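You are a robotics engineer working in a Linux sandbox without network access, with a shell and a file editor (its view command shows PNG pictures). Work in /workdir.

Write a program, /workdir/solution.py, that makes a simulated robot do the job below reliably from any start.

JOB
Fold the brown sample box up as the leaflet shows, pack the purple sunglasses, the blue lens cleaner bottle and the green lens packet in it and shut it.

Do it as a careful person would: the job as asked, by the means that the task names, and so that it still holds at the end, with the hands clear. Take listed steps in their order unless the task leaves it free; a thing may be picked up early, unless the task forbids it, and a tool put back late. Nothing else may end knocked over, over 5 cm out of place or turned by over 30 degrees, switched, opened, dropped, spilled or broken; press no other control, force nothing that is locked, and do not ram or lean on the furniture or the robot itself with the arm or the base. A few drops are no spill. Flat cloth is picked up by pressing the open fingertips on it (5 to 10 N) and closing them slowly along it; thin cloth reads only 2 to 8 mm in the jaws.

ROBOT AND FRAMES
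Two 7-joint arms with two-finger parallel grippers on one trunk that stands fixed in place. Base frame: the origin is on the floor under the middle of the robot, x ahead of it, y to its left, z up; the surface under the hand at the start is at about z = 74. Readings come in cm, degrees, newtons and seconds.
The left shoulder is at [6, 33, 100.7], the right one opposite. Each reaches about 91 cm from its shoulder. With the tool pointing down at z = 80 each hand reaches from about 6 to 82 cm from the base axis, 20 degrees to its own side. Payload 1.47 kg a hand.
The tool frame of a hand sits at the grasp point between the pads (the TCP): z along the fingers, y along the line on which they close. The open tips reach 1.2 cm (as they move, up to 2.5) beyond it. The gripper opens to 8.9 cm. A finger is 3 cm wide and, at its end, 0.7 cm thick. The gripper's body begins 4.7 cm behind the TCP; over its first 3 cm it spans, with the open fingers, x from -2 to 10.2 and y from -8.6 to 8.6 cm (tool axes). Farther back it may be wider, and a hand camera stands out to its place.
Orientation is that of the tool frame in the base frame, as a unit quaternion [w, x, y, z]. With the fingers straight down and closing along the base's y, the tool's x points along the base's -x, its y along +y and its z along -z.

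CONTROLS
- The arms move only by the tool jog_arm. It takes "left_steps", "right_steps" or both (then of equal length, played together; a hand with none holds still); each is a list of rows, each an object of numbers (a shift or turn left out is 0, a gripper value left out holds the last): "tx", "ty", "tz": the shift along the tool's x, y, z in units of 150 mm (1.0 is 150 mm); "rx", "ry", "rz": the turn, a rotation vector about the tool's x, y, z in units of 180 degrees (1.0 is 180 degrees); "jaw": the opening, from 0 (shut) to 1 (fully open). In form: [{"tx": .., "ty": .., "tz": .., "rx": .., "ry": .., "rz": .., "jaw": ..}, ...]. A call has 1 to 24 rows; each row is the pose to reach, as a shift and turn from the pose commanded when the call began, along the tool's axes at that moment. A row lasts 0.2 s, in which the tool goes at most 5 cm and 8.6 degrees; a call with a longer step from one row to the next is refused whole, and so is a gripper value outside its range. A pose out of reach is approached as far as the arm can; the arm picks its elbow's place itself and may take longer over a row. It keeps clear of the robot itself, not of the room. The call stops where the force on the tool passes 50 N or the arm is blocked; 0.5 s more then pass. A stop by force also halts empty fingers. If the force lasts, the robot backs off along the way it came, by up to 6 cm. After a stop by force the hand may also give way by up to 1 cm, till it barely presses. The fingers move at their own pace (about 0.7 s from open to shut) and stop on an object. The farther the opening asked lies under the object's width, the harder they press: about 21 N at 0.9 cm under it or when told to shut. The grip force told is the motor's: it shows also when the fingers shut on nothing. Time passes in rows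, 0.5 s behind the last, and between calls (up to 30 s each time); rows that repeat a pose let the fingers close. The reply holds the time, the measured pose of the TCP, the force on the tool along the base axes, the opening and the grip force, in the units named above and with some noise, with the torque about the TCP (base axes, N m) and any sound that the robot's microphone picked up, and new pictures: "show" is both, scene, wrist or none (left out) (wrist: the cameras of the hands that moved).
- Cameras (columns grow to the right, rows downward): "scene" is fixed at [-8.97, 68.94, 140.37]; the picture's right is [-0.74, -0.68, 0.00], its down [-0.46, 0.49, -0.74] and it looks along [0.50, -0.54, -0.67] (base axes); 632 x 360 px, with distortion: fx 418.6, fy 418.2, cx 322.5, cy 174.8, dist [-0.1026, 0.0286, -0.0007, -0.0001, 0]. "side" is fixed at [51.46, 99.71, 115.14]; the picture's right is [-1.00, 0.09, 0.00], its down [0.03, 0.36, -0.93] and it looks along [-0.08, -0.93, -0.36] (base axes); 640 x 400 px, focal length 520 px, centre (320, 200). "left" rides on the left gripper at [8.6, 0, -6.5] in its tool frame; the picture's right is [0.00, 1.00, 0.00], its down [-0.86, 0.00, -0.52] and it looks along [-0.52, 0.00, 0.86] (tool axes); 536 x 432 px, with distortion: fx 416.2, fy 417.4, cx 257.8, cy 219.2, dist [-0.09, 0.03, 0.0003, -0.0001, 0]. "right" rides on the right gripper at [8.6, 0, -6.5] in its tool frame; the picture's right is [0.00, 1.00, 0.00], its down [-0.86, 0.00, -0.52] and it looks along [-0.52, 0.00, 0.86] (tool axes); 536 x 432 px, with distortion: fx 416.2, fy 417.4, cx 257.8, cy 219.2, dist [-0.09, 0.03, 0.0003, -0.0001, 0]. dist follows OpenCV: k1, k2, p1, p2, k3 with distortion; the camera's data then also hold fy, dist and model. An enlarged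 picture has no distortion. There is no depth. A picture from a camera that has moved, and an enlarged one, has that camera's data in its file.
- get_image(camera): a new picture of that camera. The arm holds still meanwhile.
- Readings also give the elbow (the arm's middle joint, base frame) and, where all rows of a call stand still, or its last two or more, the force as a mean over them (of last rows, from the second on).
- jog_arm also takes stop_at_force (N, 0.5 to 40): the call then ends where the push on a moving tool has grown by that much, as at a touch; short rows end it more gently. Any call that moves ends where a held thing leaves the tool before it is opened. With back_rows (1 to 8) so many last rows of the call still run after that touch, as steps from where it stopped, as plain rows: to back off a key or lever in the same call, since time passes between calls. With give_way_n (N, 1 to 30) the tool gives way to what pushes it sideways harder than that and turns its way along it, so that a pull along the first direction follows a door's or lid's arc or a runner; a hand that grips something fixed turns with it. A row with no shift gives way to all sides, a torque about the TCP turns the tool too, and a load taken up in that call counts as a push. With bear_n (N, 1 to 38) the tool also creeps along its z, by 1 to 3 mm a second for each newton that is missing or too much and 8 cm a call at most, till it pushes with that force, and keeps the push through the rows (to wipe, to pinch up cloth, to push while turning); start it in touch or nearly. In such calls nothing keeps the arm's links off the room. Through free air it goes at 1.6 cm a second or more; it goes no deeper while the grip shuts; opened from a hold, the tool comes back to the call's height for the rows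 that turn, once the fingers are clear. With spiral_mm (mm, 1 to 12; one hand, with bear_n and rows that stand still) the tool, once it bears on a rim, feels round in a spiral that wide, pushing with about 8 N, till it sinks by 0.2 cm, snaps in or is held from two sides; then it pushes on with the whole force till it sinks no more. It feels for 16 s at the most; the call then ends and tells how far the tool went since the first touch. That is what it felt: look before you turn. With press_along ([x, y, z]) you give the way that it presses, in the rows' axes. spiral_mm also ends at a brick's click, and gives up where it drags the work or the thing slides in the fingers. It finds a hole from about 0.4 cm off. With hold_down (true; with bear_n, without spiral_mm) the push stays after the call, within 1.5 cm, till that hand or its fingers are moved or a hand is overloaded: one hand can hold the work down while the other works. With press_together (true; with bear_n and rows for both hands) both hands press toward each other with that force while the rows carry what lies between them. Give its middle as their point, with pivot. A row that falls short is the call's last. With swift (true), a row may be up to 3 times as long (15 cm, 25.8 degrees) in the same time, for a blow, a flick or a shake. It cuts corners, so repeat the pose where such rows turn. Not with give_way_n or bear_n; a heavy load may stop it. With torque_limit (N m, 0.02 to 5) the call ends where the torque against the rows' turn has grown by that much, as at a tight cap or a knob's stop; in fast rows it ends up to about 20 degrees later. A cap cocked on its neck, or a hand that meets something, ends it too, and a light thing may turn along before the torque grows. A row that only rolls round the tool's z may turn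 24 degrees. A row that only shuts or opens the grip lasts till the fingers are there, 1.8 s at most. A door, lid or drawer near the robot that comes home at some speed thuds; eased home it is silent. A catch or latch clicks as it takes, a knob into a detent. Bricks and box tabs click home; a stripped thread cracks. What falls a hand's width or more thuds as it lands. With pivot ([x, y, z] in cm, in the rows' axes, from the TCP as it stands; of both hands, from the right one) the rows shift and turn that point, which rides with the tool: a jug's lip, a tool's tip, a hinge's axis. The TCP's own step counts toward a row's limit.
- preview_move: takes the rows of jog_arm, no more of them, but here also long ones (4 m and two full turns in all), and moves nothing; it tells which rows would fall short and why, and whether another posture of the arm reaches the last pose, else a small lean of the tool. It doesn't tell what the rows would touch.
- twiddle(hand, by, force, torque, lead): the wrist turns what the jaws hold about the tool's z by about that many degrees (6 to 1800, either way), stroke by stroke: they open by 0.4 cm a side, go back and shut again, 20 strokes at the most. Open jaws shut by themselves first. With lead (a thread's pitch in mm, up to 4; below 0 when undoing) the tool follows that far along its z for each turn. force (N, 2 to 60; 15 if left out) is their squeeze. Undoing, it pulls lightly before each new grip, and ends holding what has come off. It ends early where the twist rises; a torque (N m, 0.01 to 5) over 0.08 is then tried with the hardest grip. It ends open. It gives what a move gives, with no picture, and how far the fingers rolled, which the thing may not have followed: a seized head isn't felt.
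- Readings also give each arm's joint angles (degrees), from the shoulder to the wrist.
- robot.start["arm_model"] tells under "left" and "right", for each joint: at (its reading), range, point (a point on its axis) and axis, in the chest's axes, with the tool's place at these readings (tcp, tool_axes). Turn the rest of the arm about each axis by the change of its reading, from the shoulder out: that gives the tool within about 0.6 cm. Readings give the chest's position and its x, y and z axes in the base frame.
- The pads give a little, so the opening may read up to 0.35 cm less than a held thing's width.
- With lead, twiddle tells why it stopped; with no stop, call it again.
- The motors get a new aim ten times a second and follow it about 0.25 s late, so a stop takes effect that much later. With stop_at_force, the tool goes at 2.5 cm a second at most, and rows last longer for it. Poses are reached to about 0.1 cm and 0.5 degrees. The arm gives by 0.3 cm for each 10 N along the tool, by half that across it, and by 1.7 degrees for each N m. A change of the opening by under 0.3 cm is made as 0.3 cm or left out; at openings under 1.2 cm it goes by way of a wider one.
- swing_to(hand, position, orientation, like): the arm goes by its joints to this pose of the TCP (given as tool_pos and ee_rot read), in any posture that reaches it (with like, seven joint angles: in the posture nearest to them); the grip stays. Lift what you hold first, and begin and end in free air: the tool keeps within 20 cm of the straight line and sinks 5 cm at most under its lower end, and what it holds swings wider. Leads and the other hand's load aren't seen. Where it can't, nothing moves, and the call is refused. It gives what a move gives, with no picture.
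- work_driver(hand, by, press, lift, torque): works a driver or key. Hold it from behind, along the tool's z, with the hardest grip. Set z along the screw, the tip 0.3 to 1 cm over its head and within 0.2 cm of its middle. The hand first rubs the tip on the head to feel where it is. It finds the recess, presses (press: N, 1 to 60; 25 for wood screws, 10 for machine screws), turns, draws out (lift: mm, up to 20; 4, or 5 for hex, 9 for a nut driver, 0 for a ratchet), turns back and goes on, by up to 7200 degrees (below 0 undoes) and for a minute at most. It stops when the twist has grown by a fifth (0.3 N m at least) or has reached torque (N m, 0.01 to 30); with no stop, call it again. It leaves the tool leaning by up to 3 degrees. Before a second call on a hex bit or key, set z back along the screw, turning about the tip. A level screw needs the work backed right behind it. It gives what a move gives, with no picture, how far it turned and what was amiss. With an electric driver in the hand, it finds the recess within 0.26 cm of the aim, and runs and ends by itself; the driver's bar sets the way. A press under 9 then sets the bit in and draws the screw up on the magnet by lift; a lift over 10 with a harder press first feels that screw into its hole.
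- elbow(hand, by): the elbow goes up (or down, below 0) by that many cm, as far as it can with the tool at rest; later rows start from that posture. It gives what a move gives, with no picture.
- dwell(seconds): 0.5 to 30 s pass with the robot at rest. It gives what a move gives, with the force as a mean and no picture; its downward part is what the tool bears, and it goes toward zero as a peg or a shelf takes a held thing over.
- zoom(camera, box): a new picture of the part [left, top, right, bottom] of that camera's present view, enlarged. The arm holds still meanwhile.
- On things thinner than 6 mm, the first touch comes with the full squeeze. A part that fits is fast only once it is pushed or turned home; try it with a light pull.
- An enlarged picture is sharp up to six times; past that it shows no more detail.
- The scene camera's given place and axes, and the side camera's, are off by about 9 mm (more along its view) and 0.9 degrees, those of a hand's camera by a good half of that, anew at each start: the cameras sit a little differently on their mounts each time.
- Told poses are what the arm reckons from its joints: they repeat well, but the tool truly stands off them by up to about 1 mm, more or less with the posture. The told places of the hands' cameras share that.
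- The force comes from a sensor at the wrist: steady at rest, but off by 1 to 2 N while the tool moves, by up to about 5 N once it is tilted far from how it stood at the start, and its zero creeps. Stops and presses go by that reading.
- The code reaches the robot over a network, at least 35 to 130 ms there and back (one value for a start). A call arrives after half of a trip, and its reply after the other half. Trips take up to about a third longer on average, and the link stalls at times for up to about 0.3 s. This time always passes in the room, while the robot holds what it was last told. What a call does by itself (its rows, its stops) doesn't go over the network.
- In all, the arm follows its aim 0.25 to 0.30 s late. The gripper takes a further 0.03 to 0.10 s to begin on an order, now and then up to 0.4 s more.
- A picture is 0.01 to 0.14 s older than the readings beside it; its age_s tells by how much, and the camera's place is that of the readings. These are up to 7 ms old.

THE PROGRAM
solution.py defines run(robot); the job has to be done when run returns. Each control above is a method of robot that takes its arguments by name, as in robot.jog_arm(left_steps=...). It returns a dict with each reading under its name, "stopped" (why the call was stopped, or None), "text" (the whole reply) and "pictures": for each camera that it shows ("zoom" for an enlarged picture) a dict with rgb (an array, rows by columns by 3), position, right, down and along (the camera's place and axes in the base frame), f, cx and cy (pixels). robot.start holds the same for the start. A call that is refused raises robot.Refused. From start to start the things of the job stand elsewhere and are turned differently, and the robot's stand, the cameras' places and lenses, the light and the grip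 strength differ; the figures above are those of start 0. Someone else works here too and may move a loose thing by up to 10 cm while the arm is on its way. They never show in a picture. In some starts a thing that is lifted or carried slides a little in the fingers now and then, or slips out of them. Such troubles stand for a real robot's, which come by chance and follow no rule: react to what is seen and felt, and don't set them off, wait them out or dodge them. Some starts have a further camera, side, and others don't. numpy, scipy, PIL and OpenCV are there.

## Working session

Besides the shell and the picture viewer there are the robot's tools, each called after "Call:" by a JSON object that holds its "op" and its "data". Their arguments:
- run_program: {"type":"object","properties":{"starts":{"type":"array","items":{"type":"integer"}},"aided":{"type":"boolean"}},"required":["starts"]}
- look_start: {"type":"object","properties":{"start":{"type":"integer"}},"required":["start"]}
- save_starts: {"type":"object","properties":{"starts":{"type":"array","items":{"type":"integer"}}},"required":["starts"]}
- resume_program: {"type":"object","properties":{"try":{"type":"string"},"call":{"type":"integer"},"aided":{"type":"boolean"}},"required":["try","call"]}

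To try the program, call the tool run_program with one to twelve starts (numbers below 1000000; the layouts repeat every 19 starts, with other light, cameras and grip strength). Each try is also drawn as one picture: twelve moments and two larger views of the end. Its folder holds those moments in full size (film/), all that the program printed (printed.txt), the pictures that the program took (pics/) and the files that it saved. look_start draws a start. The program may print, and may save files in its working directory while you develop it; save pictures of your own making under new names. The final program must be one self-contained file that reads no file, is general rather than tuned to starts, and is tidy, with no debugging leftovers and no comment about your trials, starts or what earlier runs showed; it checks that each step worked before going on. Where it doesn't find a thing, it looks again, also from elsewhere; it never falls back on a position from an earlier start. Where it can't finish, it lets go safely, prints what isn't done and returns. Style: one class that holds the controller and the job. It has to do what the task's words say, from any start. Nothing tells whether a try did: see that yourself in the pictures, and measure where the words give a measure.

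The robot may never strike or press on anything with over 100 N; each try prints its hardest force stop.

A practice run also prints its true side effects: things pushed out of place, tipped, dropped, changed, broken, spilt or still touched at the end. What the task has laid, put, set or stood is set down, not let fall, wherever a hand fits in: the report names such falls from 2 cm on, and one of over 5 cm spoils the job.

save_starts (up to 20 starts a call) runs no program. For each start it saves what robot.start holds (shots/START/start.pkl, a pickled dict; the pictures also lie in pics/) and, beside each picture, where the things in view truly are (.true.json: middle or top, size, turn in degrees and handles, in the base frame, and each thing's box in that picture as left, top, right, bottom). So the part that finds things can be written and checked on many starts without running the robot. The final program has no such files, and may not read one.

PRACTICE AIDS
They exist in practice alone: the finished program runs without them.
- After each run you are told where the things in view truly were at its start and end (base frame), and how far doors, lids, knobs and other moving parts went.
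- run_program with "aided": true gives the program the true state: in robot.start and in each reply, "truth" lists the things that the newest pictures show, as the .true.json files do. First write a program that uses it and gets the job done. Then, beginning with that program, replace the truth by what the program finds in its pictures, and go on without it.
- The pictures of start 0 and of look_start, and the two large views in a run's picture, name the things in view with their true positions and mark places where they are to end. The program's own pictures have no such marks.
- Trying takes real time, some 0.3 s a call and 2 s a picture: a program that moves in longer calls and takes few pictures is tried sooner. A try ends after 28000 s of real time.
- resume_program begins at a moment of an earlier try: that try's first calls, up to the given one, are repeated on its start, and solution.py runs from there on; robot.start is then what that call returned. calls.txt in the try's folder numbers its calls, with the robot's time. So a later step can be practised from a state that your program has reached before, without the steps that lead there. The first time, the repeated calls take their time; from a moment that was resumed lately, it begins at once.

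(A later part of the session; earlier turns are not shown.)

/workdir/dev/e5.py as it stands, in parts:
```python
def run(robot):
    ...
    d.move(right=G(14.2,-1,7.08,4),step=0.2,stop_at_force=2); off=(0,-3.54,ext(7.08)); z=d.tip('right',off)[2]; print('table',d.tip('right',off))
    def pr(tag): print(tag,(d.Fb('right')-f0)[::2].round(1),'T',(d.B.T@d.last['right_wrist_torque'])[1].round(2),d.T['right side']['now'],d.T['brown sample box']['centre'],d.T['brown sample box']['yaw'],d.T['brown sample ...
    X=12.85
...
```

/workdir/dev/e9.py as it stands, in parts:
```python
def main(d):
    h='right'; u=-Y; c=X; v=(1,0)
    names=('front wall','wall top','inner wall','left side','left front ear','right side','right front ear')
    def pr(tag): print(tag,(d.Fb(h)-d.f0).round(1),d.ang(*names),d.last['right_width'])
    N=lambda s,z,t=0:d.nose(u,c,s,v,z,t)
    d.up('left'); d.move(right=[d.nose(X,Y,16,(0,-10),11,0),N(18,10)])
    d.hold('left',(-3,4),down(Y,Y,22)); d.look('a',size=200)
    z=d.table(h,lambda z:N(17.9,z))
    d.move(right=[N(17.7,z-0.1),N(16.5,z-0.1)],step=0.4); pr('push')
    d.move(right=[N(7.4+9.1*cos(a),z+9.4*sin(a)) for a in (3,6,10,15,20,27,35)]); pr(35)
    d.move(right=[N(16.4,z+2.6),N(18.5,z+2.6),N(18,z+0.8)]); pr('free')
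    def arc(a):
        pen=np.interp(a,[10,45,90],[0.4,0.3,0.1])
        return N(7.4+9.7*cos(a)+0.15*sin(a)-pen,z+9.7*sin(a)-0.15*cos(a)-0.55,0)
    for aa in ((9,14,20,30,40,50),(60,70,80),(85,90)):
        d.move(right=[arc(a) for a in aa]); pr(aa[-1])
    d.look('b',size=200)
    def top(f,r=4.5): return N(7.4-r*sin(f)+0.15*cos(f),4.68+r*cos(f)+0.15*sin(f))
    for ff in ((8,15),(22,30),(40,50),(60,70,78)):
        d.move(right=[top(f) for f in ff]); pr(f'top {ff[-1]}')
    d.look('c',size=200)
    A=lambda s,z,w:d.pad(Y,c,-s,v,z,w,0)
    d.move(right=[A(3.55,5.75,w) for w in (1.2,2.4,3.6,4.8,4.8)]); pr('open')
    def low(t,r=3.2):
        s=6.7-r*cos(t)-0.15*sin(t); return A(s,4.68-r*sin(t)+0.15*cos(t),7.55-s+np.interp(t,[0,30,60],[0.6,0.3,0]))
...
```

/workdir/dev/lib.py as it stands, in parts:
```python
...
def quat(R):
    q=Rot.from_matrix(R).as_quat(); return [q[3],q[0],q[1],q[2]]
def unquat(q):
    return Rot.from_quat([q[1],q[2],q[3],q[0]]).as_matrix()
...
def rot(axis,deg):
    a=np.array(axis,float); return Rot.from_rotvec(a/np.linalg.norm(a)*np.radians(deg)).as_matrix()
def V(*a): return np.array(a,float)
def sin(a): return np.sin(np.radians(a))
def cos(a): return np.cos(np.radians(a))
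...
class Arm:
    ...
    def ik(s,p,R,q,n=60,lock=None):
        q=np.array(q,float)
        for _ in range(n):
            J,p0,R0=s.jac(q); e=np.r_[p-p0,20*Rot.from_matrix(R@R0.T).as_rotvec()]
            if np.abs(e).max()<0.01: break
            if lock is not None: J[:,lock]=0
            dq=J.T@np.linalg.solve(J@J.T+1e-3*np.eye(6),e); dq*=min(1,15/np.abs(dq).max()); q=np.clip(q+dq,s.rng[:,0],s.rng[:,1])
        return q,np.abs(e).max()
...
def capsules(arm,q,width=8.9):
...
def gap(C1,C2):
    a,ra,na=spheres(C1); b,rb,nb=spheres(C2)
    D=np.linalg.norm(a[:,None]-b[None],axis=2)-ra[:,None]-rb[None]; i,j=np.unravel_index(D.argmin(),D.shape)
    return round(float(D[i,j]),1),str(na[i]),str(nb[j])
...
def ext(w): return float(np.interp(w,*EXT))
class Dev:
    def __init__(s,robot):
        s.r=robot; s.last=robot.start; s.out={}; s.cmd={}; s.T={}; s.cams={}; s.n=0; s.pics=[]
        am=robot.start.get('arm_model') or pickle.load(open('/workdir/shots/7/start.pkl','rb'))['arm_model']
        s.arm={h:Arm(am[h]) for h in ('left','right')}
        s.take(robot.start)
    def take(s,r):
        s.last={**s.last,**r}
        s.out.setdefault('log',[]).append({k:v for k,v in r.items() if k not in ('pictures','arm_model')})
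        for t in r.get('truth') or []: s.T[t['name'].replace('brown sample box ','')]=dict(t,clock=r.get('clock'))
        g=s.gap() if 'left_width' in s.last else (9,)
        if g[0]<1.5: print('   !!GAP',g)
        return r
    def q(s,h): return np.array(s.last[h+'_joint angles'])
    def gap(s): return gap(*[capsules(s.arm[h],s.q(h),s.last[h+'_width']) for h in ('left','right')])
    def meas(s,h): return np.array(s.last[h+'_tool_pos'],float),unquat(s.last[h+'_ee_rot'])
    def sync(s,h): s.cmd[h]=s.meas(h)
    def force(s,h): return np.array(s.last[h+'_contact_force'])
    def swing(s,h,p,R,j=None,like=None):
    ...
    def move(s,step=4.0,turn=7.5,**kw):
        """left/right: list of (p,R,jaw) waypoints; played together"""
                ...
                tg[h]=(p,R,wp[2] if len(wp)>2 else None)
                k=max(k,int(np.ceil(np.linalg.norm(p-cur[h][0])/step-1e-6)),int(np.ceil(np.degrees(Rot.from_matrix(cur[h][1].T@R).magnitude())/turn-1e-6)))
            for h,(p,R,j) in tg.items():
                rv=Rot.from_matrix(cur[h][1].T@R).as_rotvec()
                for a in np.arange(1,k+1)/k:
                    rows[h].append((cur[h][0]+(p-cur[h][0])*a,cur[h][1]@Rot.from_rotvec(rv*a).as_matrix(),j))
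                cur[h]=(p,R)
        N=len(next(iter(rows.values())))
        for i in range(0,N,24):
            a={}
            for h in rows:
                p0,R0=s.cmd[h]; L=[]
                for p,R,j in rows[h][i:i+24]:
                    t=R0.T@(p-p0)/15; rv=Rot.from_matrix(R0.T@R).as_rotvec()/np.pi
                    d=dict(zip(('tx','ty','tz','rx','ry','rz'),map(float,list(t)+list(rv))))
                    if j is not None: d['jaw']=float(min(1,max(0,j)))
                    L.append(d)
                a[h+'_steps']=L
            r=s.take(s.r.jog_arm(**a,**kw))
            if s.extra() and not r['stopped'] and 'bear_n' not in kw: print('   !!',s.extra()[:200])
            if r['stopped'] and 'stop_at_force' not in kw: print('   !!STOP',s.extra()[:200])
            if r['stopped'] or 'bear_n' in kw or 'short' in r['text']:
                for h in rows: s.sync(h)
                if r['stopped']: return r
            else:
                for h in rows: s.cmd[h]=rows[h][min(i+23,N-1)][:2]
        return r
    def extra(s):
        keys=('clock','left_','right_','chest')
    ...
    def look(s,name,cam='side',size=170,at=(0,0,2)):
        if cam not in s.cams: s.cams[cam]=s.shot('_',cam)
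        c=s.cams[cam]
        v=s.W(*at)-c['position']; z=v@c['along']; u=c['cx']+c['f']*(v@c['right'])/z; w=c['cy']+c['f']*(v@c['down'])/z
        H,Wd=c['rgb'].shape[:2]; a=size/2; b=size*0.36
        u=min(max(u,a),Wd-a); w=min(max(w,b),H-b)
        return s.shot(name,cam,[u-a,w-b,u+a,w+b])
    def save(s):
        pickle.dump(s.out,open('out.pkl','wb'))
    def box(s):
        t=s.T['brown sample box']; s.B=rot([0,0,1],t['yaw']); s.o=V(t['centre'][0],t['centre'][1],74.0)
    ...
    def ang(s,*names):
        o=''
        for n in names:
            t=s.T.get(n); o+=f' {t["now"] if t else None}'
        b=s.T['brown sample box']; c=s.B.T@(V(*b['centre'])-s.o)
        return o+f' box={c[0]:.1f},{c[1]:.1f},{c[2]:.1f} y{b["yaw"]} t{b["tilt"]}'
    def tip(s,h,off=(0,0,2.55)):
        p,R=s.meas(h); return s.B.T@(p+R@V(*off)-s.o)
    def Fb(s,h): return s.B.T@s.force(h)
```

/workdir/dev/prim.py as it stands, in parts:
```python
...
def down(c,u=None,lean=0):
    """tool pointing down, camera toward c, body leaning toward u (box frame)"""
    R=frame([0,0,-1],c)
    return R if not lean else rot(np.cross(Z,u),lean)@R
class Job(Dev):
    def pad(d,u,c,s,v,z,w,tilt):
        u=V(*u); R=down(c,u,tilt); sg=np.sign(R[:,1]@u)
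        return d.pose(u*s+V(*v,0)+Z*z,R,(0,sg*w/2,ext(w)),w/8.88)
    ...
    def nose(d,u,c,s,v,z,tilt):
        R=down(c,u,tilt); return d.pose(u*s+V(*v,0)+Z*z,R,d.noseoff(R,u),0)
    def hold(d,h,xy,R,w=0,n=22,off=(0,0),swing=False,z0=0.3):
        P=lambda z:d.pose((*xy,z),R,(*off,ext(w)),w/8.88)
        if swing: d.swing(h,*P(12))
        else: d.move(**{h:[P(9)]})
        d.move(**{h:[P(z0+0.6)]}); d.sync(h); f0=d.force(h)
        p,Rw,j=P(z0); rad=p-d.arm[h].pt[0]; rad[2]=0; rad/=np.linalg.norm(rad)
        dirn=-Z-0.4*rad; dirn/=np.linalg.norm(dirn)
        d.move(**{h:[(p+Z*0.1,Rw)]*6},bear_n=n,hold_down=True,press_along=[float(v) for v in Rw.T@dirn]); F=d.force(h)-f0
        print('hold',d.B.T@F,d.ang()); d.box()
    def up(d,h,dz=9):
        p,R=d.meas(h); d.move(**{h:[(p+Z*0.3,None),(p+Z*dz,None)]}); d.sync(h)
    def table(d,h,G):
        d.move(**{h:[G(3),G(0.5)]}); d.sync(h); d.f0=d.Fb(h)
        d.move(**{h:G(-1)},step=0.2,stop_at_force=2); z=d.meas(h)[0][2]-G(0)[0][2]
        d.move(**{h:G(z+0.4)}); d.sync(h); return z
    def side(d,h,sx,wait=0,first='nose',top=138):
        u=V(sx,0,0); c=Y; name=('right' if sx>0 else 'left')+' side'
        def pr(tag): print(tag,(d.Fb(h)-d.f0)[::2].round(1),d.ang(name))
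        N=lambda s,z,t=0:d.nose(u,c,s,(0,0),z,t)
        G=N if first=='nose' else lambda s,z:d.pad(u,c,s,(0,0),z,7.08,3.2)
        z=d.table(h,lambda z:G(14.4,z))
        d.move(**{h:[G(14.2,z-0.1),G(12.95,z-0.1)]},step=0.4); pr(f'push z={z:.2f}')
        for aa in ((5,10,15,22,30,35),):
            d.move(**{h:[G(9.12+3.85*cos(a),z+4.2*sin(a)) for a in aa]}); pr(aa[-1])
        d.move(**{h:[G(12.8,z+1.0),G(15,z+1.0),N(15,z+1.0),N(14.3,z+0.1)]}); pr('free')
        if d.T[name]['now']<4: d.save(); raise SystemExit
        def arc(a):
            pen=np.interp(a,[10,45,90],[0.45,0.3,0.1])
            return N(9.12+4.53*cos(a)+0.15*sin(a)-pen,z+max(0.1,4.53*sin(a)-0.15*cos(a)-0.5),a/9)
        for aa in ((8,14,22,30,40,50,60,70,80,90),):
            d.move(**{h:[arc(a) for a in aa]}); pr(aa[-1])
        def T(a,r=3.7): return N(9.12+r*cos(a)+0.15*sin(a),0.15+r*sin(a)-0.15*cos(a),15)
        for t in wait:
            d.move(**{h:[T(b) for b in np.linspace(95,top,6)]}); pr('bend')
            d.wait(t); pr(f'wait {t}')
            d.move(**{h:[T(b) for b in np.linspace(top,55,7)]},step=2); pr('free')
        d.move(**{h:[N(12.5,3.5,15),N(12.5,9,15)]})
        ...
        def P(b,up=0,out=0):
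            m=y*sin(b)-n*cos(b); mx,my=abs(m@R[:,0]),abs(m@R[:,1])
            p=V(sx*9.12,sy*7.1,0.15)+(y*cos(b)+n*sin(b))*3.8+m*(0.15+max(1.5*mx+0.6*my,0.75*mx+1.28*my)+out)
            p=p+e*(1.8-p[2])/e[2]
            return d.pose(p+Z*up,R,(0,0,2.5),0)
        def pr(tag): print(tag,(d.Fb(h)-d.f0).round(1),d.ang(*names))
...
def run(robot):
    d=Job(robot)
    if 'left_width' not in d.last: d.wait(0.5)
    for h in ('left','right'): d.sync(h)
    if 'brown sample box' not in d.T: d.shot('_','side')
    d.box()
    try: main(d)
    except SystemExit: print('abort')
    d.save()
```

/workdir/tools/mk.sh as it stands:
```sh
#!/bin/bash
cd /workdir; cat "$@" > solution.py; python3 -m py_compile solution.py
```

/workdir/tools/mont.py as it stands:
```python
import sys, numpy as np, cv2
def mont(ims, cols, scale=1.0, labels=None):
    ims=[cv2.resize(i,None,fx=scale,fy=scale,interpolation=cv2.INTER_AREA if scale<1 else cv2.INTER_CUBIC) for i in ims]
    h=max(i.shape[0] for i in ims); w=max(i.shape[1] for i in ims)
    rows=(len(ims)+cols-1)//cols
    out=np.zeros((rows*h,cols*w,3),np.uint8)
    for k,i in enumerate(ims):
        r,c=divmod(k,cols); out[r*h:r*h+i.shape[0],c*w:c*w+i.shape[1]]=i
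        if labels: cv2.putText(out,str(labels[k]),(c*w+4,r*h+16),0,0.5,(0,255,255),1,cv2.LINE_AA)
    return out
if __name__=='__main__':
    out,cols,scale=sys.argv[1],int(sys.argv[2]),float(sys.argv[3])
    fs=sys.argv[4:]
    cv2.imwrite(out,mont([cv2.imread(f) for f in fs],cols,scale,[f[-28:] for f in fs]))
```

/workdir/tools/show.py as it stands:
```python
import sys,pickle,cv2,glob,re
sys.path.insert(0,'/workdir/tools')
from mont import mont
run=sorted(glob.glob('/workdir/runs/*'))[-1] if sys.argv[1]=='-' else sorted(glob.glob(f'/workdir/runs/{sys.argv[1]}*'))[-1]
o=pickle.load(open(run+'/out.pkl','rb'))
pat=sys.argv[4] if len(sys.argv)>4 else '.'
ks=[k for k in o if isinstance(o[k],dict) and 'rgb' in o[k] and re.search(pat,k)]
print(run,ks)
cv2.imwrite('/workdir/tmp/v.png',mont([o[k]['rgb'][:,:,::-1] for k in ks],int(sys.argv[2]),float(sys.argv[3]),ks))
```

Call:
{"op": "resume_program", "data": {"try": "019_start7", "call": 69, "aided": true}}

```text
start 7: the program ran to its end; ended at 441 s after 36 calls; force stops 0; side effects: sample box is still touched; picture: runs/020_start7/film.png
truly, at the start (base frame, cm): brown sample box middle [41.4, 15.5, 74.1], turned -92.0 degrees; purple sunglasses middle [33.6, -15.5, 76.3], turned 104.0 degrees; brown sample box inside top [41.6, 15.5, 74.3], turned -92.0 degrees; blue lens cleaner bottle middle [42.9, -17.9, 75.6], turned 108.0 degrees; green lens packet middle [40.9, -9.7, 75.4], turned 99.0 degrees; goods tray middle [38.4, -14.4, 74.5], turned 104.0 degrees; brown sample box left side middle [41.7, 26.9, 74.1], turned to 0.0 degrees (shut 90.0, open 0.0); brown sample box back wall middle [51.1, 15.3, 74.1], turned to -0.0 degrees (shut 90.0, open 0.0); brown sample box front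 wall middle [31.7, 15.8, 74.1], turned to -0.0 degrees (shut 90.0, open 0.0); brown sample box left back ear middle [51.3, 26.6, 74.1], turned to 0.0 degrees (shut 90.0, open 0.0); brown sample box left front ear middle [31.8, 27.2, 74.1], turned to -0.0 degrees (shut 90.0, open 0.0); brown sample box wall top middle [29.1, 15.9, 74.1], turned to -0.0 degrees (shut 90.0, open 0.0); brown sample box right side middle [41.1, 4.1, 74.1], turned to 0.0 degrees (shut 90.0, open 0.0); brown sample box inner wall middle [26.6, 16.0, 74.1], turned to 0.0 degrees (shut 90.0, open 0.0); brown sample box right back ear middle [50.7, 3.9, 74.1], turned to 0.0 degrees (shut 90.0, open 0.0); brown sample box right front ear middle [31.1, 4.4, 74.1], turned to -0.0 degrees (shut 90.0, open 0.0)
truly, at the end (base frame, cm): brown sample box middle [41.4, 15.4, 74.1], turned -91.0 degrees; purple sunglasses middle [33.6, -15.5, 76.3], turned 104.0 degrees; brown sample box inside top [41.6, 15.4, 74.3], turned -91.0 degrees; blue lens cleaner bottle middle [42.9, -17.9, 75.6], turned 108.0 degrees; green lens packet middle [40.9, -9.7, 75.4], turned 99.0 degrees; brown sample box left back ear middle [48.9, 22.5, 77.0], turned to 86.1 degrees (shut 90.0, open 0.0); brown sample box back wall middle [51.1, 15.1, 74.2], turned to 0.0 degrees (shut 90.0, open 0.0); brown sample box left side middle [41.7, 25.1, 76.3], turned to 74.0 degrees (shut 90.0, open 0.0); brown sample box right back ear middle [49.0, 8.0, 76.9], turned to 75.8 degrees (shut 90.0, open 0.0); brown sample box right front ear middle [34.3, 8.7, 76.9], turned to 92.2 degrees (shut 90.0, open 0.0); brown sample box left front ear middle [34.2, 22.6, 77.1], turned to 82.9 degrees (shut 90.0, open 0.0); brown sample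 box front wall middle [31.8, 15.6, 74.2], turned to 0.2 degrees (shut 90.0, open 0.0); brown sample box right side middle [41.2, 5.8, 76.4], turned to 78.0 degrees (shut 90.0, open 0.0); brown sample box wall top middle [29.2, 15.7, 74.2], turned to -0.1 degrees (shut 90.0, open 0.0); brown sample box lid middle [60.3, 14.9, 74.2], turned to -0.0 degrees (shut 90.0, open 0.0); brown sample box inner wall middle [26.6, 15.7, 74.2], turned to 0.1 degrees (shut 90.0, open 0.0)
truly, parts that move: brown sample box left side turns from 90 (shut) to 0 (open) degrees: 0 at the start, 0 to 131.1 on the way, 74 at the end; brown sample box back wall turns from 90 (shut) to 0 (open) degrees: -0 at the start, -0 to -0 on the way, 0 at the end; brown sample box front wall turns from 90 (shut) to 0 (open) degrees: -0 at the start, -0 to 0.2 on the way, 0.2 at the end; brown sample box left back ear turns from 90 (shut) to 0 (open) degrees: 0 at the start, 0 to 145.2 on the way, 86.1 at the end; brown sample box left front ear turns from 90 (shut) to 0 (open) degrees: -0 at the start, -0 to 140.7 on the way, 82.9 at the end; brown sample box wall top turns from 90 (shut) to 0 (open) degrees: -0 at the start, -0.1 to -0 on the way, -0.1 at the end; brown sample box right side turns from 90 (shut) to 0 (open) degrees: 0 at the start, 0 to 132.8 on the way, 78 at the end; brown sample box inner wall turns from 90 (shut) to 0 (open) degrees: 0 at the start, 0 to 0.1 on the way, 0.1 at the end
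hold [-1.44 -3.53 23.8 ]  box=0.0,-0.2,0.1 y-91.0 t0
push [ 1.8 -5.8  3.7]  0.0 -0.0 -0.0 74.0 82.9 78.0 92.2 box=0.0,0.0,0.1 y-91.0 t0 0.0
35 [ 0.2  0.1 -0.5]  0.2 -0.1 0.1 74.0 82.9 78.0 92.2 box=-0.0,0.1,0.1 y-91.0 t0 0.0
free [-0.4  0.1 -0.3]  0.2 -0.1 0.1 74.0 82.9 78.0 92.2 box=-0.0,0.1,0.1 y-91.0 t0 0.0
50 [-0.2 -0.1 -0.4]  0.2 -0.1 0.1 74.0 82.9 78.0 92.2 box=-0.0,0.1,0.1 y-91.0 t0 0.0
80 [-0.4  0.1 -0.8]  0.2 -0.1 0.1 74.0 82.9 78.0 92.2 box=-0.0,0.1,0.1 y-91.0 t0 0.0
90 [-0.3 -0.2 -0.4]  0.2 -0.1 0.1 74.0 82.9 78.0 92.2 box=-0.0,0.1,0.1 y-91.0 t0 0.0
top 15 [-0.5 -0.1  0.1]  0.2 -0.1 0.1 74.0 82.9 78.0 92.2 box=-0.0,0.1,0.1 y-91.0 t0 0.0
top 30 [-0.7 -0.1 -0.7]  0.2 -0.1 0.1 74.0 82.9 78.0 92.2 box=-0.0,0.1,0.1 y-91.0 t0 0.0
   !!GAP (1.1, 'fo2', 'w3')
top 50 [-0.3  0.2 -0.5]  0.2 -0.1 0.1 74.0 82.9 78.0 92.2 box=-0.0,0.1,0.1 y-91.0 t0 0.0
   !!GAP (0.5, 'w', 'w2')
top 78 [-0.3 -0.  -0.6]  0.2 -0.1 0.1 74.0 82.9 78.0 92.2 box=-0.0,0.1,0.1 y-91.0 t0 0.0
   !!GAP (0.5, 'w', 'w2')
open [-0.5 -0.2 -0.4]  0.2 -0.1 0.1 74.0 82.9 78.0 92.2 box=-0.0,0.1,0.1 y-91.0 t0 4.81
low 10 [-0.3 -0.2 -0.6]  0.2 -0.1 0.1 74.0 82.9 78.0 92.2 box=-0.0,0.1,0.1 y-91.0 t0 4.47
low 30 [-0.4 -0.3 -0.1]  0.2 -0.1 0.1 74.0 82.9 78.0 92.2 box=-0.0,0.1,0.1 y-91.0 t0 3.87
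low 50 [-0.7  0.4 -0.6]  0.2 -0.1 0.1 74.0 82.9 78.0 92.2 box=-0.0,0.1,0.1 y-91.0 t0 3.07
low 60 [-0.2  0.4 -0.2]  0.2 -0.1 0.1 74.0 82.9 78.0 92.2 box=-0.0,0.1,0.1 y-91.0 t0 2.6
low 70 [-0.7  0.2 -0.7]  0.2 -0.1 0.1 74.0 82.9 78.0 92.2 box=-0.0,0.1,0.1 y-91.0 t0 2.08
low 80 [-0.4  0.1 -0.4]  0.2 -0.1 0.1 74.0 82.9 78.0 92.2 box=-0.0,0.1,0.1 y-91.0 t0 1.61
shut [-0.   0.3 -0.3]  0.2 -0.1 0.1 74.0 82.9 78.0 92.2 box=-0.0,0.1,0.1 y-91.0 t0 0.96

shut0 [-0.3  0.3 -0.2]  0.2 -0.1 0.1 74.0 82.9 78.0 92.2 box=-0.0,0.1,0.1 y-91.0 t0 0.0

open [-0.9  0.2 -0.4]  0.2 -0.1 0.1 74.0 82.9 78.0 92.2 box=-0.0,0.1,0.1 y-91.0 t0 3.59
up [-0.2 -0.1 -0.6]  0.2 -0.1 0.1 74.0 82.9 78.0 92.2 box=-0.0,0.1,0.1 y-91.0 t0 3.59
```

```bash
cd /workdir; python3 tools/show.py - 3 0.8 '^[a-e]$'
```

```text
/workdir/runs/020_start7 ['a', 'b', 'c', 'd', 'e']
```

```bash
cd /workdir; python3 - <<'E'
s=open('dev/lib.py').read()
s=s.replace("""        for i in range(0,N,24):
            a={}""","""        i=0; spur=0
        while i<N:
            a={}""")
s=s.replace("""            if r['stopped'] or 'bear_n' in kw""","""            if r['stopped'] and 'held thing left' in r['stopped'] and spur<3:
                spur+=1; i+=max(0,int(r['stopped'].split('row ')[1].split()[0])-1)
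                for h in rows: s.sync(h)
                continue
            if r['stopped'] or 'bear_n' in kw""")
s=s.replace("""                for h in rows: s.cmd[h]=rows[h][min(i+23,N-1)][:2]
""","""                for h in rows: s.cmd[h]=rows[h][min(i+23,N-1)][:2]
            i+=24
""")
open('dev/lib.py','w').write(s)
s=open('dev/prim.py').read()
s=s.replace("    def side(","""    def prise(d,h,u,c,v,hinge,edge,top,name,pen=0.8):
        G=lambda s,z:d.pad(u,c,s,v,z,7.08,3.2)
        z=d.table(h,lambda z:G(edge+0.9,z))
        d.move(**{h:[G(edge+0.7,z+0.06)]}); d.f0=d.Fb(h)
        d.move(**{h:G(edge-0.8,z+0.06)},step=0.2,stop_at_force=2.5); tp=d.padtip(h,u,7.08); e=tp@u
        d.move(**{h:G(e+0.3,z+0.2)}); d.sync(h)
        d.move(**{h:[G(e+0.1,z-0.05),G(e-pen,z-0.05)]},step=0.5); F=d.Fb(h)-d.f0
        L=e-hinge
        d.move(**{h:[G(hinge+(L-pen)*cos(a),z+(L-pen/2)*sin(a)) for a in np.linspace(0,top,8)[1:]]})
        print(f'prise z={z:.2f} e={e:.2f}',F.round(0),(d.Fb(h)-d.f0).round(1),d.ang(name)); a=d.T[name]['now']
        if a<top/2: raise SystemExit
        d.move(**{h:[G(hinge+(L-pen)*cos(a),z+(L-pen/2)*sin(a)) for a in np.linspace(top,top*0.4,3)[1:]]+[G(e+1,z+L*sin(top*0.4))]})
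        return z
    def side(""")
open('dev/prim.py','w').write(s)
s=open('dev/e9.py').read()
a=s.index("    z=d.table"); b=s.index("    d.look('b'")
s=s[:a]+"""    z=d.prise(h,u,c,v,7.4,17.1,50,'front wall')
    d.move(right=[N(19,4),N(18.5,1.5)]); pr('free')
    def arc(a):
        pen=np.interp(a,[10,45,90],[0.4,0.3,0.1]); dep=np.interp(a,[20,60,90],[2.0,2.0,0.7]); back=np.interp(a,[75,90],[0.68,0])
        return N(7.4+9.7*cos(a)+0.15*sin(a)-pen+back,z+9.7*sin(a)-0.15*cos(a)-dep,0)
    for aa in ((18,24,30,40,50),(60,70,80),(85,90)):
        d.move(right=[arc(a) for a in aa]); pr(aa[-1])
"""+s[b:]
s=s.replace("d.hold('left',(-3,4),down(Y,Y,22))","d.hold('left',(-2.5,3.5),down(V(-1,1,0),V(-1,1,0),24))")
open('dev/e9.py','w').write(s)
E
tools/mk.sh dev/lib.py dev/prim.py dev/e9.py
```

```text
(no output)
```

Call:
{"op": "resume_program", "data": {"try": "019_start7", "call": 69, "aided": true}}

```text
start 7: the program crashed; ended at 411 s after 12 calls; force stops 0; side effects: sample box is still touched; sample box inner is still touched; picture: runs/021_start7/film.png
truly, at the start (base frame, cm): brown sample box middle [41.4, 15.5, 74.1], turned -92.0 degrees; purple sunglasses middle [33.6, -15.5, 76.3], turned 104.0 degrees; brown sample box inside top [41.6, 15.5, 74.3], turned -92.0 degrees; blue lens cleaner bottle middle [42.9, -17.9, 75.6], turned 108.0 degrees; green lens packet middle [40.9, -9.7, 75.4], turned 99.0 degrees; goods tray middle [38.4, -14.4, 74.5], turned 104.0 degrees; brown sample box left side middle [41.7, 26.9, 74.1], turned to 0.0 degrees (shut 90.0, open 0.0); brown sample box back wall middle [51.1, 15.3, 74.1], turned to -0.0 degrees (shut 90.0, open 0.0); brown sample box front wall middle [31.7, 15.8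, 74.1], turned to -0.0 degrees (shut 90.0, open 0.0); brown sample box left back ear middle [51.3, 26.6, 74.1], turned to 0.0 degrees (shut 90.0, open 0.0); brown sample box left front ear middle [31.8, 27.2, 74.1], turned to -0.0 degrees (shut 90.0, open 0.0); brown sample box wall top middle [29.1, 15.9, 74.1], turned to -0.0 degrees (shut 90.0, open 0.0); brown sample box right side middle [41.1, 4.1, 74.1], turned to 0.0 degrees (shut 90.0, open 0.0); brown sample box inner wall middle [26.6, 16.0, 74.1], turned to 0.0 degrees (shut 90.0, open 0.0); brown sample box right back ear middle [50.7, 3.9, 74.1], turned to 0.0 degrees (shut 90.0, open 0.0); brown sample box right front ear middle [31.1, 4.4, 74.1], turned to -0.0 degrees (shut 90.0, open 0.0)
truly, at the end (base frame, cm): brown sample box middle [41.3, 15.5, 74.1], turned -91.0 degrees; purple sunglasses middle [33.6, -15.5, 76.3], turned 104.0 degrees; brown sample box inside top [41.5, 15.5, 74.3], turned -91.0 degrees; blue lens cleaner bottle middle [42.9, -17.9, 75.6], turned 108.0 degrees; green lens packet middle [40.9, -9.7, 75.4], turned 99.0 degrees; brown sample box wall top middle [29.1, 15.8, 74.2], turned to -0.0 degrees (shut 90.0, open 0.0); brown sample box inner wall middle [26.5, 15.8, 74.2], turned to -0.0 degrees (shut 90.0, open 0.0); brown sample box front wall middle [31.7, 15.7, 74.2], turned to 0.0 degrees (shut 90.0, open 0.0); brown sample box left back ear middle [48.8, 22.6, 77.0], turned to 86.1 degrees (shut 90.0, open 0.0); brown sample box back wall middle [51.0, 15.2, 74.1], turned to 0.0 degrees (shut 90.0, open 0.0); brown sample box left side middle [41.6, 25.2, 76.3], turned to 74.0 degrees (shut 90.0, open 0.0); brown sample box right front ear middle [34.2, 8.8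, 76.9], turned to 92.2 degrees (shut 90.0, open 0.0); brown sample box left front ear middle [34.1, 22.7, 77.1], turned to 82.9 degrees (shut 90.0, open 0.0); brown sample box right back ear middle [48.9, 8.1, 76.9], turned to 75.8 degrees (shut 90.0, open 0.0); brown sample box right side middle [41.1, 5.8, 76.4], turned to 78.0 degrees (shut 90.0, open 0.0); brown sample box lid middle [60.2, 15.0, 74.2], turned to -0.0 degrees (shut 90.0, open 0.0)
truly, parts that move: brown sample box left side turns from 90 (shut) to 0 (open) degrees: 0 at the start, 0 to 74 on the way, 74 at the end; brown sample box back wall turns from 90 (shut) to 0 (open) degrees: -0 at the start, -0 to -0 on the way, 0 at the end; brown sample box front wall turns from 90 (shut) to 0 (open) degrees: -0 at the start, -0 to -0 on the way, 0 at the end; brown sample box left back ear turns from 90 (shut) to 0 (open) degrees: 0 at the start, 0 to 86.1 on the way, 86.1 at the end; brown sample box left front ear turns from 90 (shut) to 0 (open) degrees: -0 at the start, -0 to 83 on the way, 82.9 at the end; brown sample box wall top turns from 90 (shut) to 0 (open) degrees: -0 at the start, -0 to -0 on the way, -0 at the end; brown sample box right side turns from 90 (shut) to 0 (open) degrees: 0 at the start, 0 to 78 on the way, 78 at the end; brown sample box inner wall turns from 90 (shut) to 0 (open) degrees: 0 at the start, 0 to 0 on the way, -0 at the end
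hold [ 1.21 -6.08 24.9 ]  box=0.0,-0.2,0.1 y-91.0 t0
Traceback (most recent call last):
  File "solution.py", line 252, in run
    try: main(d)
         ~~~~^^^
  File "solution.py", line 262, in main
    z=d.prise(h,u,c,v,7.4,17.1,50,'front wall')
  File "solution.py", line 200, in prise
    d.move(**{h:G(edge-0.8,z+0.06)},step=0.2,stop_at_force=2.5); tp=d.padtip(h,u,7.08); e=tp@u
                                                                    ^^^^^^^^
AttributeError: 'Job' object has no attribute 'padtip'
```

```bash
cd /workdir; python3 tools/show.py - 3 0.8 '^[a-e]$'
```

```text
Traceback (most recent call last):
  File "/workdir/tools/show.py", line 5, in <module>
    o=pickle.load(open(run+'/out.pkl','rb'))
                  ~~~~^^^^^^^^^^^^^^^^^^^^^
FileNotFoundError: [Errno 2] No such file or directory: '/workdir/runs/021_start7/out.pkl'
```

```bash
cd /workdir; python3 - <<'E'
s=open('dev/prim.py').read()
s=s.replace("    def hold(","""    def padtip(d,h,u,w):
        p,R=d.meas(h); sg=np.sign((d.B.T@R[:,1])@V(*u)); return d.tip(h,(0,sg*w/2,ext(w)))
    def hold(""").replace("if a<top/2: raise SystemExit","if a<top/2 and not hasattr(d.r,'mock'): raise SystemExit").replace("['now']<4: d.save(); raise","['now']<4 and not hasattr(d.r,'mock'): raise")
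s=s.replace("""    except SystemExit: print('abort')
    d.save()""","""    except SystemExit: print('abort')
    finally: d.save()""")
open('dev/prim.py','w').write(s)
E
cat > tools/mock.py <<'E'
"""kinematic dry run: python3 tools/mock.py RUN [logindex]"""
import sys,glob,pickle,runpy,os,io,contextlib
sys.path.insert(0,'/workdir/dev')
from lib import *
class Mock:
    mock=True
    class Refused(Exception): pass
    def __init__(s,run,idx=-1):
        d=sorted(glob.glob(f'/workdir/runs/{run}*'))[-1]; log=pickle.load(open(d+'/out.pkl','rb'))['log']
        st=pickle.load(open(f'/workdir/shots/{int(d.split("start")[-1])%19}/start.pkl','rb')); s.pics=st['pictures']
        s.T={}; last={}
        for l in (log if idx==-1 else log[:idx+1]):
            last.update({k:v for k,v in l.items() if v is not None})
            for t in l.get('truth') or []: s.T[t['name']]=t
        s.arm={h:Arm(st['arm_model'][h]) for h in ('left','right')}
        s.q={h:np.array(last[h+'_joint angles']) for h in s.arm}; s.w={h:last[h+'_width'] for h in s.arm}
        s.P={h:(V(*last[h+'_tool_pos']),unquat(last[h+'_ee_rot'])) for h in s.arm}; s.t=0; s.n=0; s.worst=(99,)
        s.start={**s.reply(),'arm_model':st['arm_model'],'pictures':s.pics}
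    def reply(s,stopped=None,**k):
        r=dict(clock=round(s.t,1),stopped=stopped,text='',truth=list(s.T.values()),pictures={}); s.n+=1
        for h in s.arm: r.update({h+'_tool_pos':list(s.P[h][0]),h+'_ee_rot':quat(s.P[h][1]),h+'_contact_force':[0,0,0],h+'_wrist_torque':[0,0,0],h+'_width':s.w[h],h+'_grasp_force':0,h+'_joint angles':list(s.q[h])})
        r.update(k); return r
    def jog_arm(s,left_steps=None,right_steps=None,**k):
        S={h:r for h,r in (('left',left_steps),('right',right_steps)) if r}; P0=dict(s.P); n=len(next(iter(S.values()))); assert n<=24
        if 'stop_at_force' in k: n=max(1,n//2)
        w=(99,)
        for i in range(n):
            for h in S:
                r=S[h][i]; p=P0[h][0]+P0[h][1]@V(*[r.get(a,0) for a in ('tx','ty','tz')])*15; R=P0[h][1]@Rot.from_rotvec(V(*[r.get(a,0) for a in ('rx','ry','rz')])*np.pi).as_matrix()
                assert np.linalg.norm(p-s.P[h][0])<5.01
                s.P[h]=(p,R); s.q[h],e=s.arm[h].ik(p,R,s.q[h])
                if e>0.1: print('MOCK short',s.n,h,s.q[h].round(0),round(e,1),file=sys.stderr)
                if 'jaw' in r: s.w[h]=r['jaw']*8.88
            s.t+=0.2; w=min(w,gap(*[capsules(s.arm[h],s.q[h],s.w[h]) for h in s.arm]))
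        if w[0]<2: print('MOCK gap',s.n,w,file=sys.stderr)
        s.t+=0.6; return s.reply('touch' if 'stop_at_force' in k else None)
    def swing_to(s,hand,position,orientation,like=None):
        s.P[hand]=(V(*position),unquat(orientation)); s.q[hand],e=s.arm[hand].ik(*s.P[hand],like); s.t+=4; return s.reply()
    def dwell(s,seconds): s.t+=seconds; return s.reply()
    def get_image(s,camera): return s.reply(pictures={camera:s.pics.get(camera,s.pics['scene'])})
    def zoom(s,camera,box): return s.reply(pictures={'zoom':s.pics['scene']})
if __name__=='__main__':
    m=Mock(sys.argv[1],int(sys.argv[2]) if len(sys.argv)>2 else -1); os.chdir('/workdir/tmp')
    with contextlib.redirect_stdout(io.StringIO()): runpy.run_path('/workdir/solution.py')['run'](m)
    print('mock ok',m.n,'calls',round(m.t),'s',{h:m.q[h].round(0) for h in m.q})
E
tools/mk.sh dev/lib.py dev/prim.py dev/e9.py; python3 tools/mock.py 019
```

```text
mock ok 41 calls 46 s {'left': array([ 13.,  21.,  -2., 126.,  27.,  51.,  35.]), 'right': array([ 48.,  22.,  12., 105.,  -6.,  53., 154.])}MOCK gap 25 (1.4, 'w', 'w2')
MOCK gap 27 (1.9, 'w', 'w2')
```

Call:
{"op": "resume_program", "data": {"try": "019_start7", "call": 69, "aided": true}}

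```text
start 7: the program ran to its end; ended at 443 s after 40 calls; force stops 0; side effects: sample box is still touched; picture: runs/022_start7/film.png
truly, at the start (base frame, cm): brown sample box middle [41.4, 15.5, 74.1], turned -92.0 degrees; purple sunglasses middle [33.6, -15.5, 76.3], turned 104.0 degrees; brown sample box inside top [41.6, 15.5, 74.3], turned -92.0 degrees; blue lens cleaner bottle middle [42.9, -17.9, 75.6], turned 108.0 degrees; green lens packet middle [40.9, -9.7, 75.4], turned 99.0 degrees; goods tray middle [38.4, -14.4, 74.5], turned 104.0 degrees; brown sample box left side middle [41.7, 26.9, 74.1], turned to 0.0 degrees (shut 90.0, open 0.0); brown sample box back wall middle [51.1, 15.3, 74.1], turned to -0.0 degrees (shut 90.0, open 0.0); brown sample box front wall middle [31.7, 15.8, 74.1], turned to -0.0 degrees (shut 90.0, open 0.0); brown sample box left back ear middle [51.3, 26.6, 74.1], turned to 0.0 degrees (shut 90.0, open 0.0); brown sample box left front ear middle [31.8, 27.2, 74.1], turned to -0.0 degrees (shut 90.0, open 0.0); brown sample box wall top middle [29.1, 15.9, 74.1], turned to -0.0 degrees (shut 90.0, open 0.0); brown sample box right side middle [41.1, 4.1, 74.1], turned to 0.0 degrees (shut 90.0, open 0.0); brown sample box inner wall middle [26.6, 16.0, 74.1], turned to 0.0 degrees (shut 90.0, open 0.0); brown sample box right back ear middle [50.7, 3.9, 74.1], turned to 0.0 degrees (shut 90.0, open 0.0); brown sample box right front ear middle [31.1, 4.4, 74.1], turned to -0.0 degrees (shut 90.0, open 0.0)
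truly, at the end (base frame, cm): brown sample box middle [41.6, 15.5, 74.1], turned -91.0 degrees; purple sunglasses middle [33.6, -15.5, 76.3], turned 104.0 degrees; brown sample box inside top [41.8, 15.5, 74.3], turned -91.0 degrees; blue lens cleaner bottle middle [42.9, -17.9, 75.6], turned 108.0 degrees; green lens packet middle [40.9, -9.7, 75.4], turned 99.0 degrees; brown sample box left back ear middle [49.0, 22.7, 77.0], turned to 86.1 degrees (shut 90.0, open 0.0); brown sample box back wall middle [51.3, 15.3, 74.1], turned to 0.0 degrees (shut 90.0, open 0.0); brown sample box left side middle [41.8, 25.2, 76.3], turned to 74.0 degrees (shut 90.0, open 0.0); brown sample box right back ear middle [49.2, 8.1, 76.9], turned to 75.7 degrees (shut 90.0, open 0.0); brown sample box right front ear middle [34.6, 8.7, 76.9], turned to 92.2 degrees (shut 90.0, open 0.0); brown sample box left front ear middle [34.3, 22.6, 77.1], turned to 82.9 degrees (shut 90.0, open 0.0); brown sample box front wall middle [32.0, 15.6, 74.2], turned to 0.4 degrees (shut 90.0, open 0.0); brown sample box right side middle [41.5, 5.8, 76.4], turned to 78.0 degrees (shut 90.0, open 0.0); brown sample box wall top middle [29.4, 15.7, 74.2], turned to -0.1 degrees (shut 90.0, open 0.0); brown sample box inner wall middle [26.8, 15.7, 74.2], turned to 0.1 degrees (shut 90.0, open 0.0); brown sample box lid middle [60.5, 15.1, 74.2], turned to -0.0 degrees (shut 90.0, open 0.0)
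truly, parts that move: brown sample box left side turns from 90 (shut) to 0 (open) degrees: 0 at the start, 0 to 74 on the way, 74 at the end; brown sample box back wall turns from 90 (shut) to 0 (open) degrees: -0 at the start, -0 to -0 on the way, 0 at the end; brown sample box front wall turns from 90 (shut) to 0 (open) degrees: -0 at the start, -0 to 0.4 on the way, 0.4 at the end; brown sample box left back ear turns from 90 (shut) to 0 (open) degrees: 0 at the start, 0 to 86.1 on the way, 86.1 at the end; brown sample box left front ear turns from 90 (shut) to 0 (open) degrees: -0 at the start, -0 to 83 on the way, 82.9 at the end; brown sample box wall top turns from 90 (shut) to 0 (open) degrees: -0 at the start, -0.1 to -0 on the way, -0.1 at the end; brown sample box right side turns from 90 (shut) to 0 (open) degrees: 0 at the start, 0 to 78 on the way, 78 at the end; brown sample box inner wall turns from 90 (shut) to 0 (open) degrees: 0 at the start, 0 to 0.1 on the way, 0.1 at the end
hold [-0.49 -6.11 24.3 ]  box=0.0,-0.2,0.1 y-91.0 t0
prise z=0.03 e=16.78 [ 2. -7.  2.] [ 0.  -0.1  0.1]  0.4 box=-0.0,0.3,0.1 y-91.0 t0
free [-0.   0.7  0.1]  0.4 -0.1 0.1 74.0 82.9 78.0 92.2 box=-0.0,0.3,0.1 y-91.0 t0 0.0
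50 [0.2 0.1 0. ]  0.4 -0.1 0.1 74.0 82.9 78.0 92.2 box=-0.1,0.3,0.1 y-91.0 t0 0.0
80 [-0.1  0.2 -0.1]  0.4 -0.1 0.1 74.0 82.9 78.0 92.2 box=-0.1,0.3,0.1 y-91.0 t0 0.0
90 [ 0.3  0.2 -0.3]  0.4 -0.1 0.1 74.0 82.9 78.0 92.2 box=-0.1,0.3,0.1 y-91.0 t0 0.0
top 15 [ 0.1  0.  -0.3]  0.4 -0.1 0.1 74.0 82.9 78.0 92.2 box=-0.1,0.3,0.1 y-91.0 t0 0.0
top 30 [ 0.  -0.1 -0.2]  0.4 -0.1 0.1 74.0 82.9 78.0 92.2 box=-0.1,0.3,0.1 y-91.0 t0 0.0
top 50 [0.4 0.2 0. ]  0.4 -0.1 0.1 74.0 82.9 78.0 92.2 box=-0.1,0.3,0.1 y-91.0 t0 0.0
top 78 [ 0.1 -0.1  0. ]  0.4 -0.1 0.1 74.0 82.9 78.0 92.2 box=-0.1,0.3,0.1 y-91.0 t0 0.0
open [ 0.3  0.  -0.2]  0.4 -0.1 0.1 74.0 82.9 78.0 92.2 box=-0.1,0.3,0.1 y-91.0 t0 4.81
low 10 [-0.3  0.3 -0.2]  0.4 -0.1 0.1 74.0 82.9 78.0 92.2 box=-0.1,0.3,0.1 y-91.0 t0 4.52
low 30 [0.1 0.5 0.1]  0.4 -0.1 0.1 74.0 82.9 78.0 92.2 box=-0.1,0.3,0.1 y-91.0 t0 4.0
low 50 [ 0.1 -0.3 -0.2]  0.4 -0.1 0.1 74.0 82.9 78.0 92.2 box=-0.1,0.3,0.1 y-91.0 t0 3.17
low 60 [-0.1  0.1 -0.3]  0.4 -0.1 0.1 74.0 82.9 78.0 92.2 box=-0.1,0.3,0.1 y-91.0 t0 2.55
low 70 [-0.   0.5 -0.1]  0.4 -0.1 0.1 74.0 82.9 78.0 92.2 box=-0.1,0.3,0.1 y-91.0 t0 2.08
low 80 [-0.   0.2 -0.1]  0.4 -0.1 0.1 74.0 82.9 78.0 92.2 box=-0.1,0.3,0.1 y-91.0 t0 1.56
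shut [-0.   0.3 -0.2]  0.4 -0.1 0.1 74.0 82.9 78.0 92.2 box=-0.1,0.3,0.1 y-91.0 t0 0.96

shut0 [-0.   0.1 -0.2]  0.4 -0.1 0.1 74.0 82.9 78.0 92.2 box=-0.1,0.3,0.1 y-91.0 t0 0.0

open [ 0.1  0.1 -0.3]  0.4 -0.1 0.1 74.0 82.9 78.0 92.2 box=-0.1,0.3,0.1 y-91.0 t0 3.59
up [-0.1 -0.3 -0.6]  0.4 -0.1 0.1 74.0 82.9 78.0 92.2 box=-0.1,0.3,0.1 y-91.0 t0 3.59
```

```bash
cd /workdir; python3 tools/show.py - 3 0.8 '^[a-e]$'
```

```text
/workdir/runs/022_start7 ['a', 'b', 'c', 'd', 'e']
```

```bash
cd /workdir; sed -i "s/hasattr(d.r,'mock')/type(d.r).__name__=='Mock'/g; s/and not type(d.r).__name__=='Mock'/and type(d.r).__name__!='Mock'/g" dev/prim.py; python3 - <<'E'
import sys; sys.path.insert(0,'/workdir/dev')
from lib import *
o=pickle.load(open('/workdir/runs/022_start7/out.pkl','rb'))
B=rot([0,0,1],-91)
for i,l in enumerate(o['log'][:20]):
    if 'left_width' not in l or i<6: continue
    T={t['name']:t for t in l.get('truth') or []}
    h='right'; u=V(0,-1,0)
    R=unquat(l[h+'_ee_rot']); p=V(*l[h+'_tool_pos']); w=l[h+'_width']; sg=np.sign((B.T@R[:,1])@u)
    tip=B.T@(p+R@V(0,sg*w/2,ext(w))-V(41.5,15.4,74)); t2=B.T@(p+R@V(0,-sg*w/2,ext(w))-V(41.5,15.4,74))
    print(i,l['clock'],tip,t2[2].round(2),'tilt',round(float(np.degrees(np.arcsin(-(B.T@R[:,2])@u))),1),w,B.T@l[h+'_contact_force'],B.T@l['left_contact_force'],T['brown sample box']['centre'],T['brown sample box front wall']['now'])
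E
```

```text
8 405.7 [  1.06 -18.17   0.54] 0.94 tilt 3.2 7.07 [-0.41  0.29  1.1 ] [-0.7  -5.51 24.8 ] [41.3, 15.4, 74.1] 0.0
9 407.2 [  1.06 -18.22   0.02] 0.42 tilt 3.2 7.07 [-0.2  0.1  1.3] [-0.61 -5.01 24.4 ] [41.3, 15.4, 74.1] 0.0
10 408.0 [  1.04 -18.21   0.4 ] 0.77 tilt 3.0 7.07 [-1.    0.08  1.3 ] [-0.71 -4.91 24.5 ] [41.3, 15.4, 74.1] 0.0
11 408.8 [  0.93 -17.93   0.11] 0.51 tilt 3.2 7.07 [-0.61  0.29  1.2 ] [-0.52 -4.71 24.5 ] [41.4, 15.4, 74.1] 0.0
12 410.8 [  0.93 -16.97   0.21] 0.6 tilt 3.2 7.07 [-1.42  1.08  3.1 ] [ 0.17 -3.8  23.6 ] [41.4, 15.4, 74.1] 0.0
13 411.6 [  1.08 -17.34   0.11] 0.5 tilt 3.2 7.07 [-0.71  0.39  1.5 ] [ 0.26 -3.5  23.5 ] [41.4, 15.4, 74.1] 0.0
14 412.8 [  1.03 -16.78   0.  ] 0.37 tilt 2.9 7.23 [ 1.22 -6.88  3.6 ] [ 0.31 -0.69 23.5 ] [41.6, 15.4, 74.1] -0.0
15 414.8 [  0.99 -13.09   6.97] 7.4 tilt 3.5 7.07 [-0.6   0.19  1.3 ] [ 0.4  -0.09 23.3 ] [41.6, 15.4, 74.1] 0.4
16 416.2 [  1.04 -17.95   3.25] 3.68 tilt 3.5 7.07 [-0.51  0.49  1.3 ] [ 0.51 -0.39 23.4 ] [41.6, 15.4, 74.1] 0.4
17 417.4 [  0.96 -19.25   1.53] 1.53 tilt 0.1 0.0 [-0.62  0.99  1.3 ] [ 0.2 -0.2 23.2] [41.6, 15.4, 74.1] 0.4
18 418.9 [  1.   -14.98   5.42] 5.42 tilt 0.1 0.0 [-0.41  0.39  1.2 ] [ 0.2  0.  23.1] [41.6, 15.5, 74.1] 0.4
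19 420.1 [  1.03 -10.29   8.37] 8.37 tilt -0.0 0.0 [-0.71  0.49  1.1 ] [ 0.4  -0.09 22.9 ] [41.6, 15.5, 74.1] 0.4
```

```bash
cd /workdir; cat > dev/e10.py <<'E'
def main(d):
    h='right'; u=-Y; c=X
    d.up('left'); d.move(right=[d.nose(X,Y,16,(0,-10),11,0),d.nose(u,c,18,(1,0),10,0)])
    d.hold('left',(-2.5,3.5),down(V(-1,1,0),V(-1,1,0),24),n=32)
    for tag,v,edge,w,t,dz in (('a',1,17.1,7.08,3.2,-0.05),('b',1,17.1,7.08,3.2,-0.25),('c',1,17.1,8.88,2.6,-0.15),('tab',5,17.4,7.08,3.2,-0.1),('n',1,17.1,0,-4,-0.1)):
        d.box()
        G=(lambda s,z:d.pad(u,c,s,(v,0),z,w,t)) if w else (lambda s,z:d.nose(u,c,s,(v,0),z,t))
        z=d.table(h,lambda z:G(edge+0.7,z))
        d.move(right=[G(edge+0.4,z+dz),G(edge-0.7,z+dz)],step=0.5); o=f'{tag} z={z:.2f} {(d.Fb(h)-d.f0)[1:].round(1)}'
        if tag=='a': d.look('a',size=70,at=(1,-16,1))
        for k in (0.1,0.3,0.6,1.0):
            d.move(right=G(edge-0.7-k*k/20,z+k)); o+=f' | {(d.Fb(h)-d.f0)[1:].round(1)} {d.T["front wall"]["now"]}'
        print(o,d.ang('wall top','inner wall'))
        d.move(right=[G(edge-0.7,z+0.3),G(edge+0.7,z+0.5),G(edge+0.7,3)])
E
tools/mk.sh dev/lib.py dev/prim.py dev/e10.py; python3 tools/mock.py 019
```

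```text
mock ok 53 calls 57 s {'left': array([ 13.,  21.,  -2., 126.,  27.,  51.,  35.]), 'right': array([ 53.,  23.,  16., 118.,  -4.,  41., 162.])}
```

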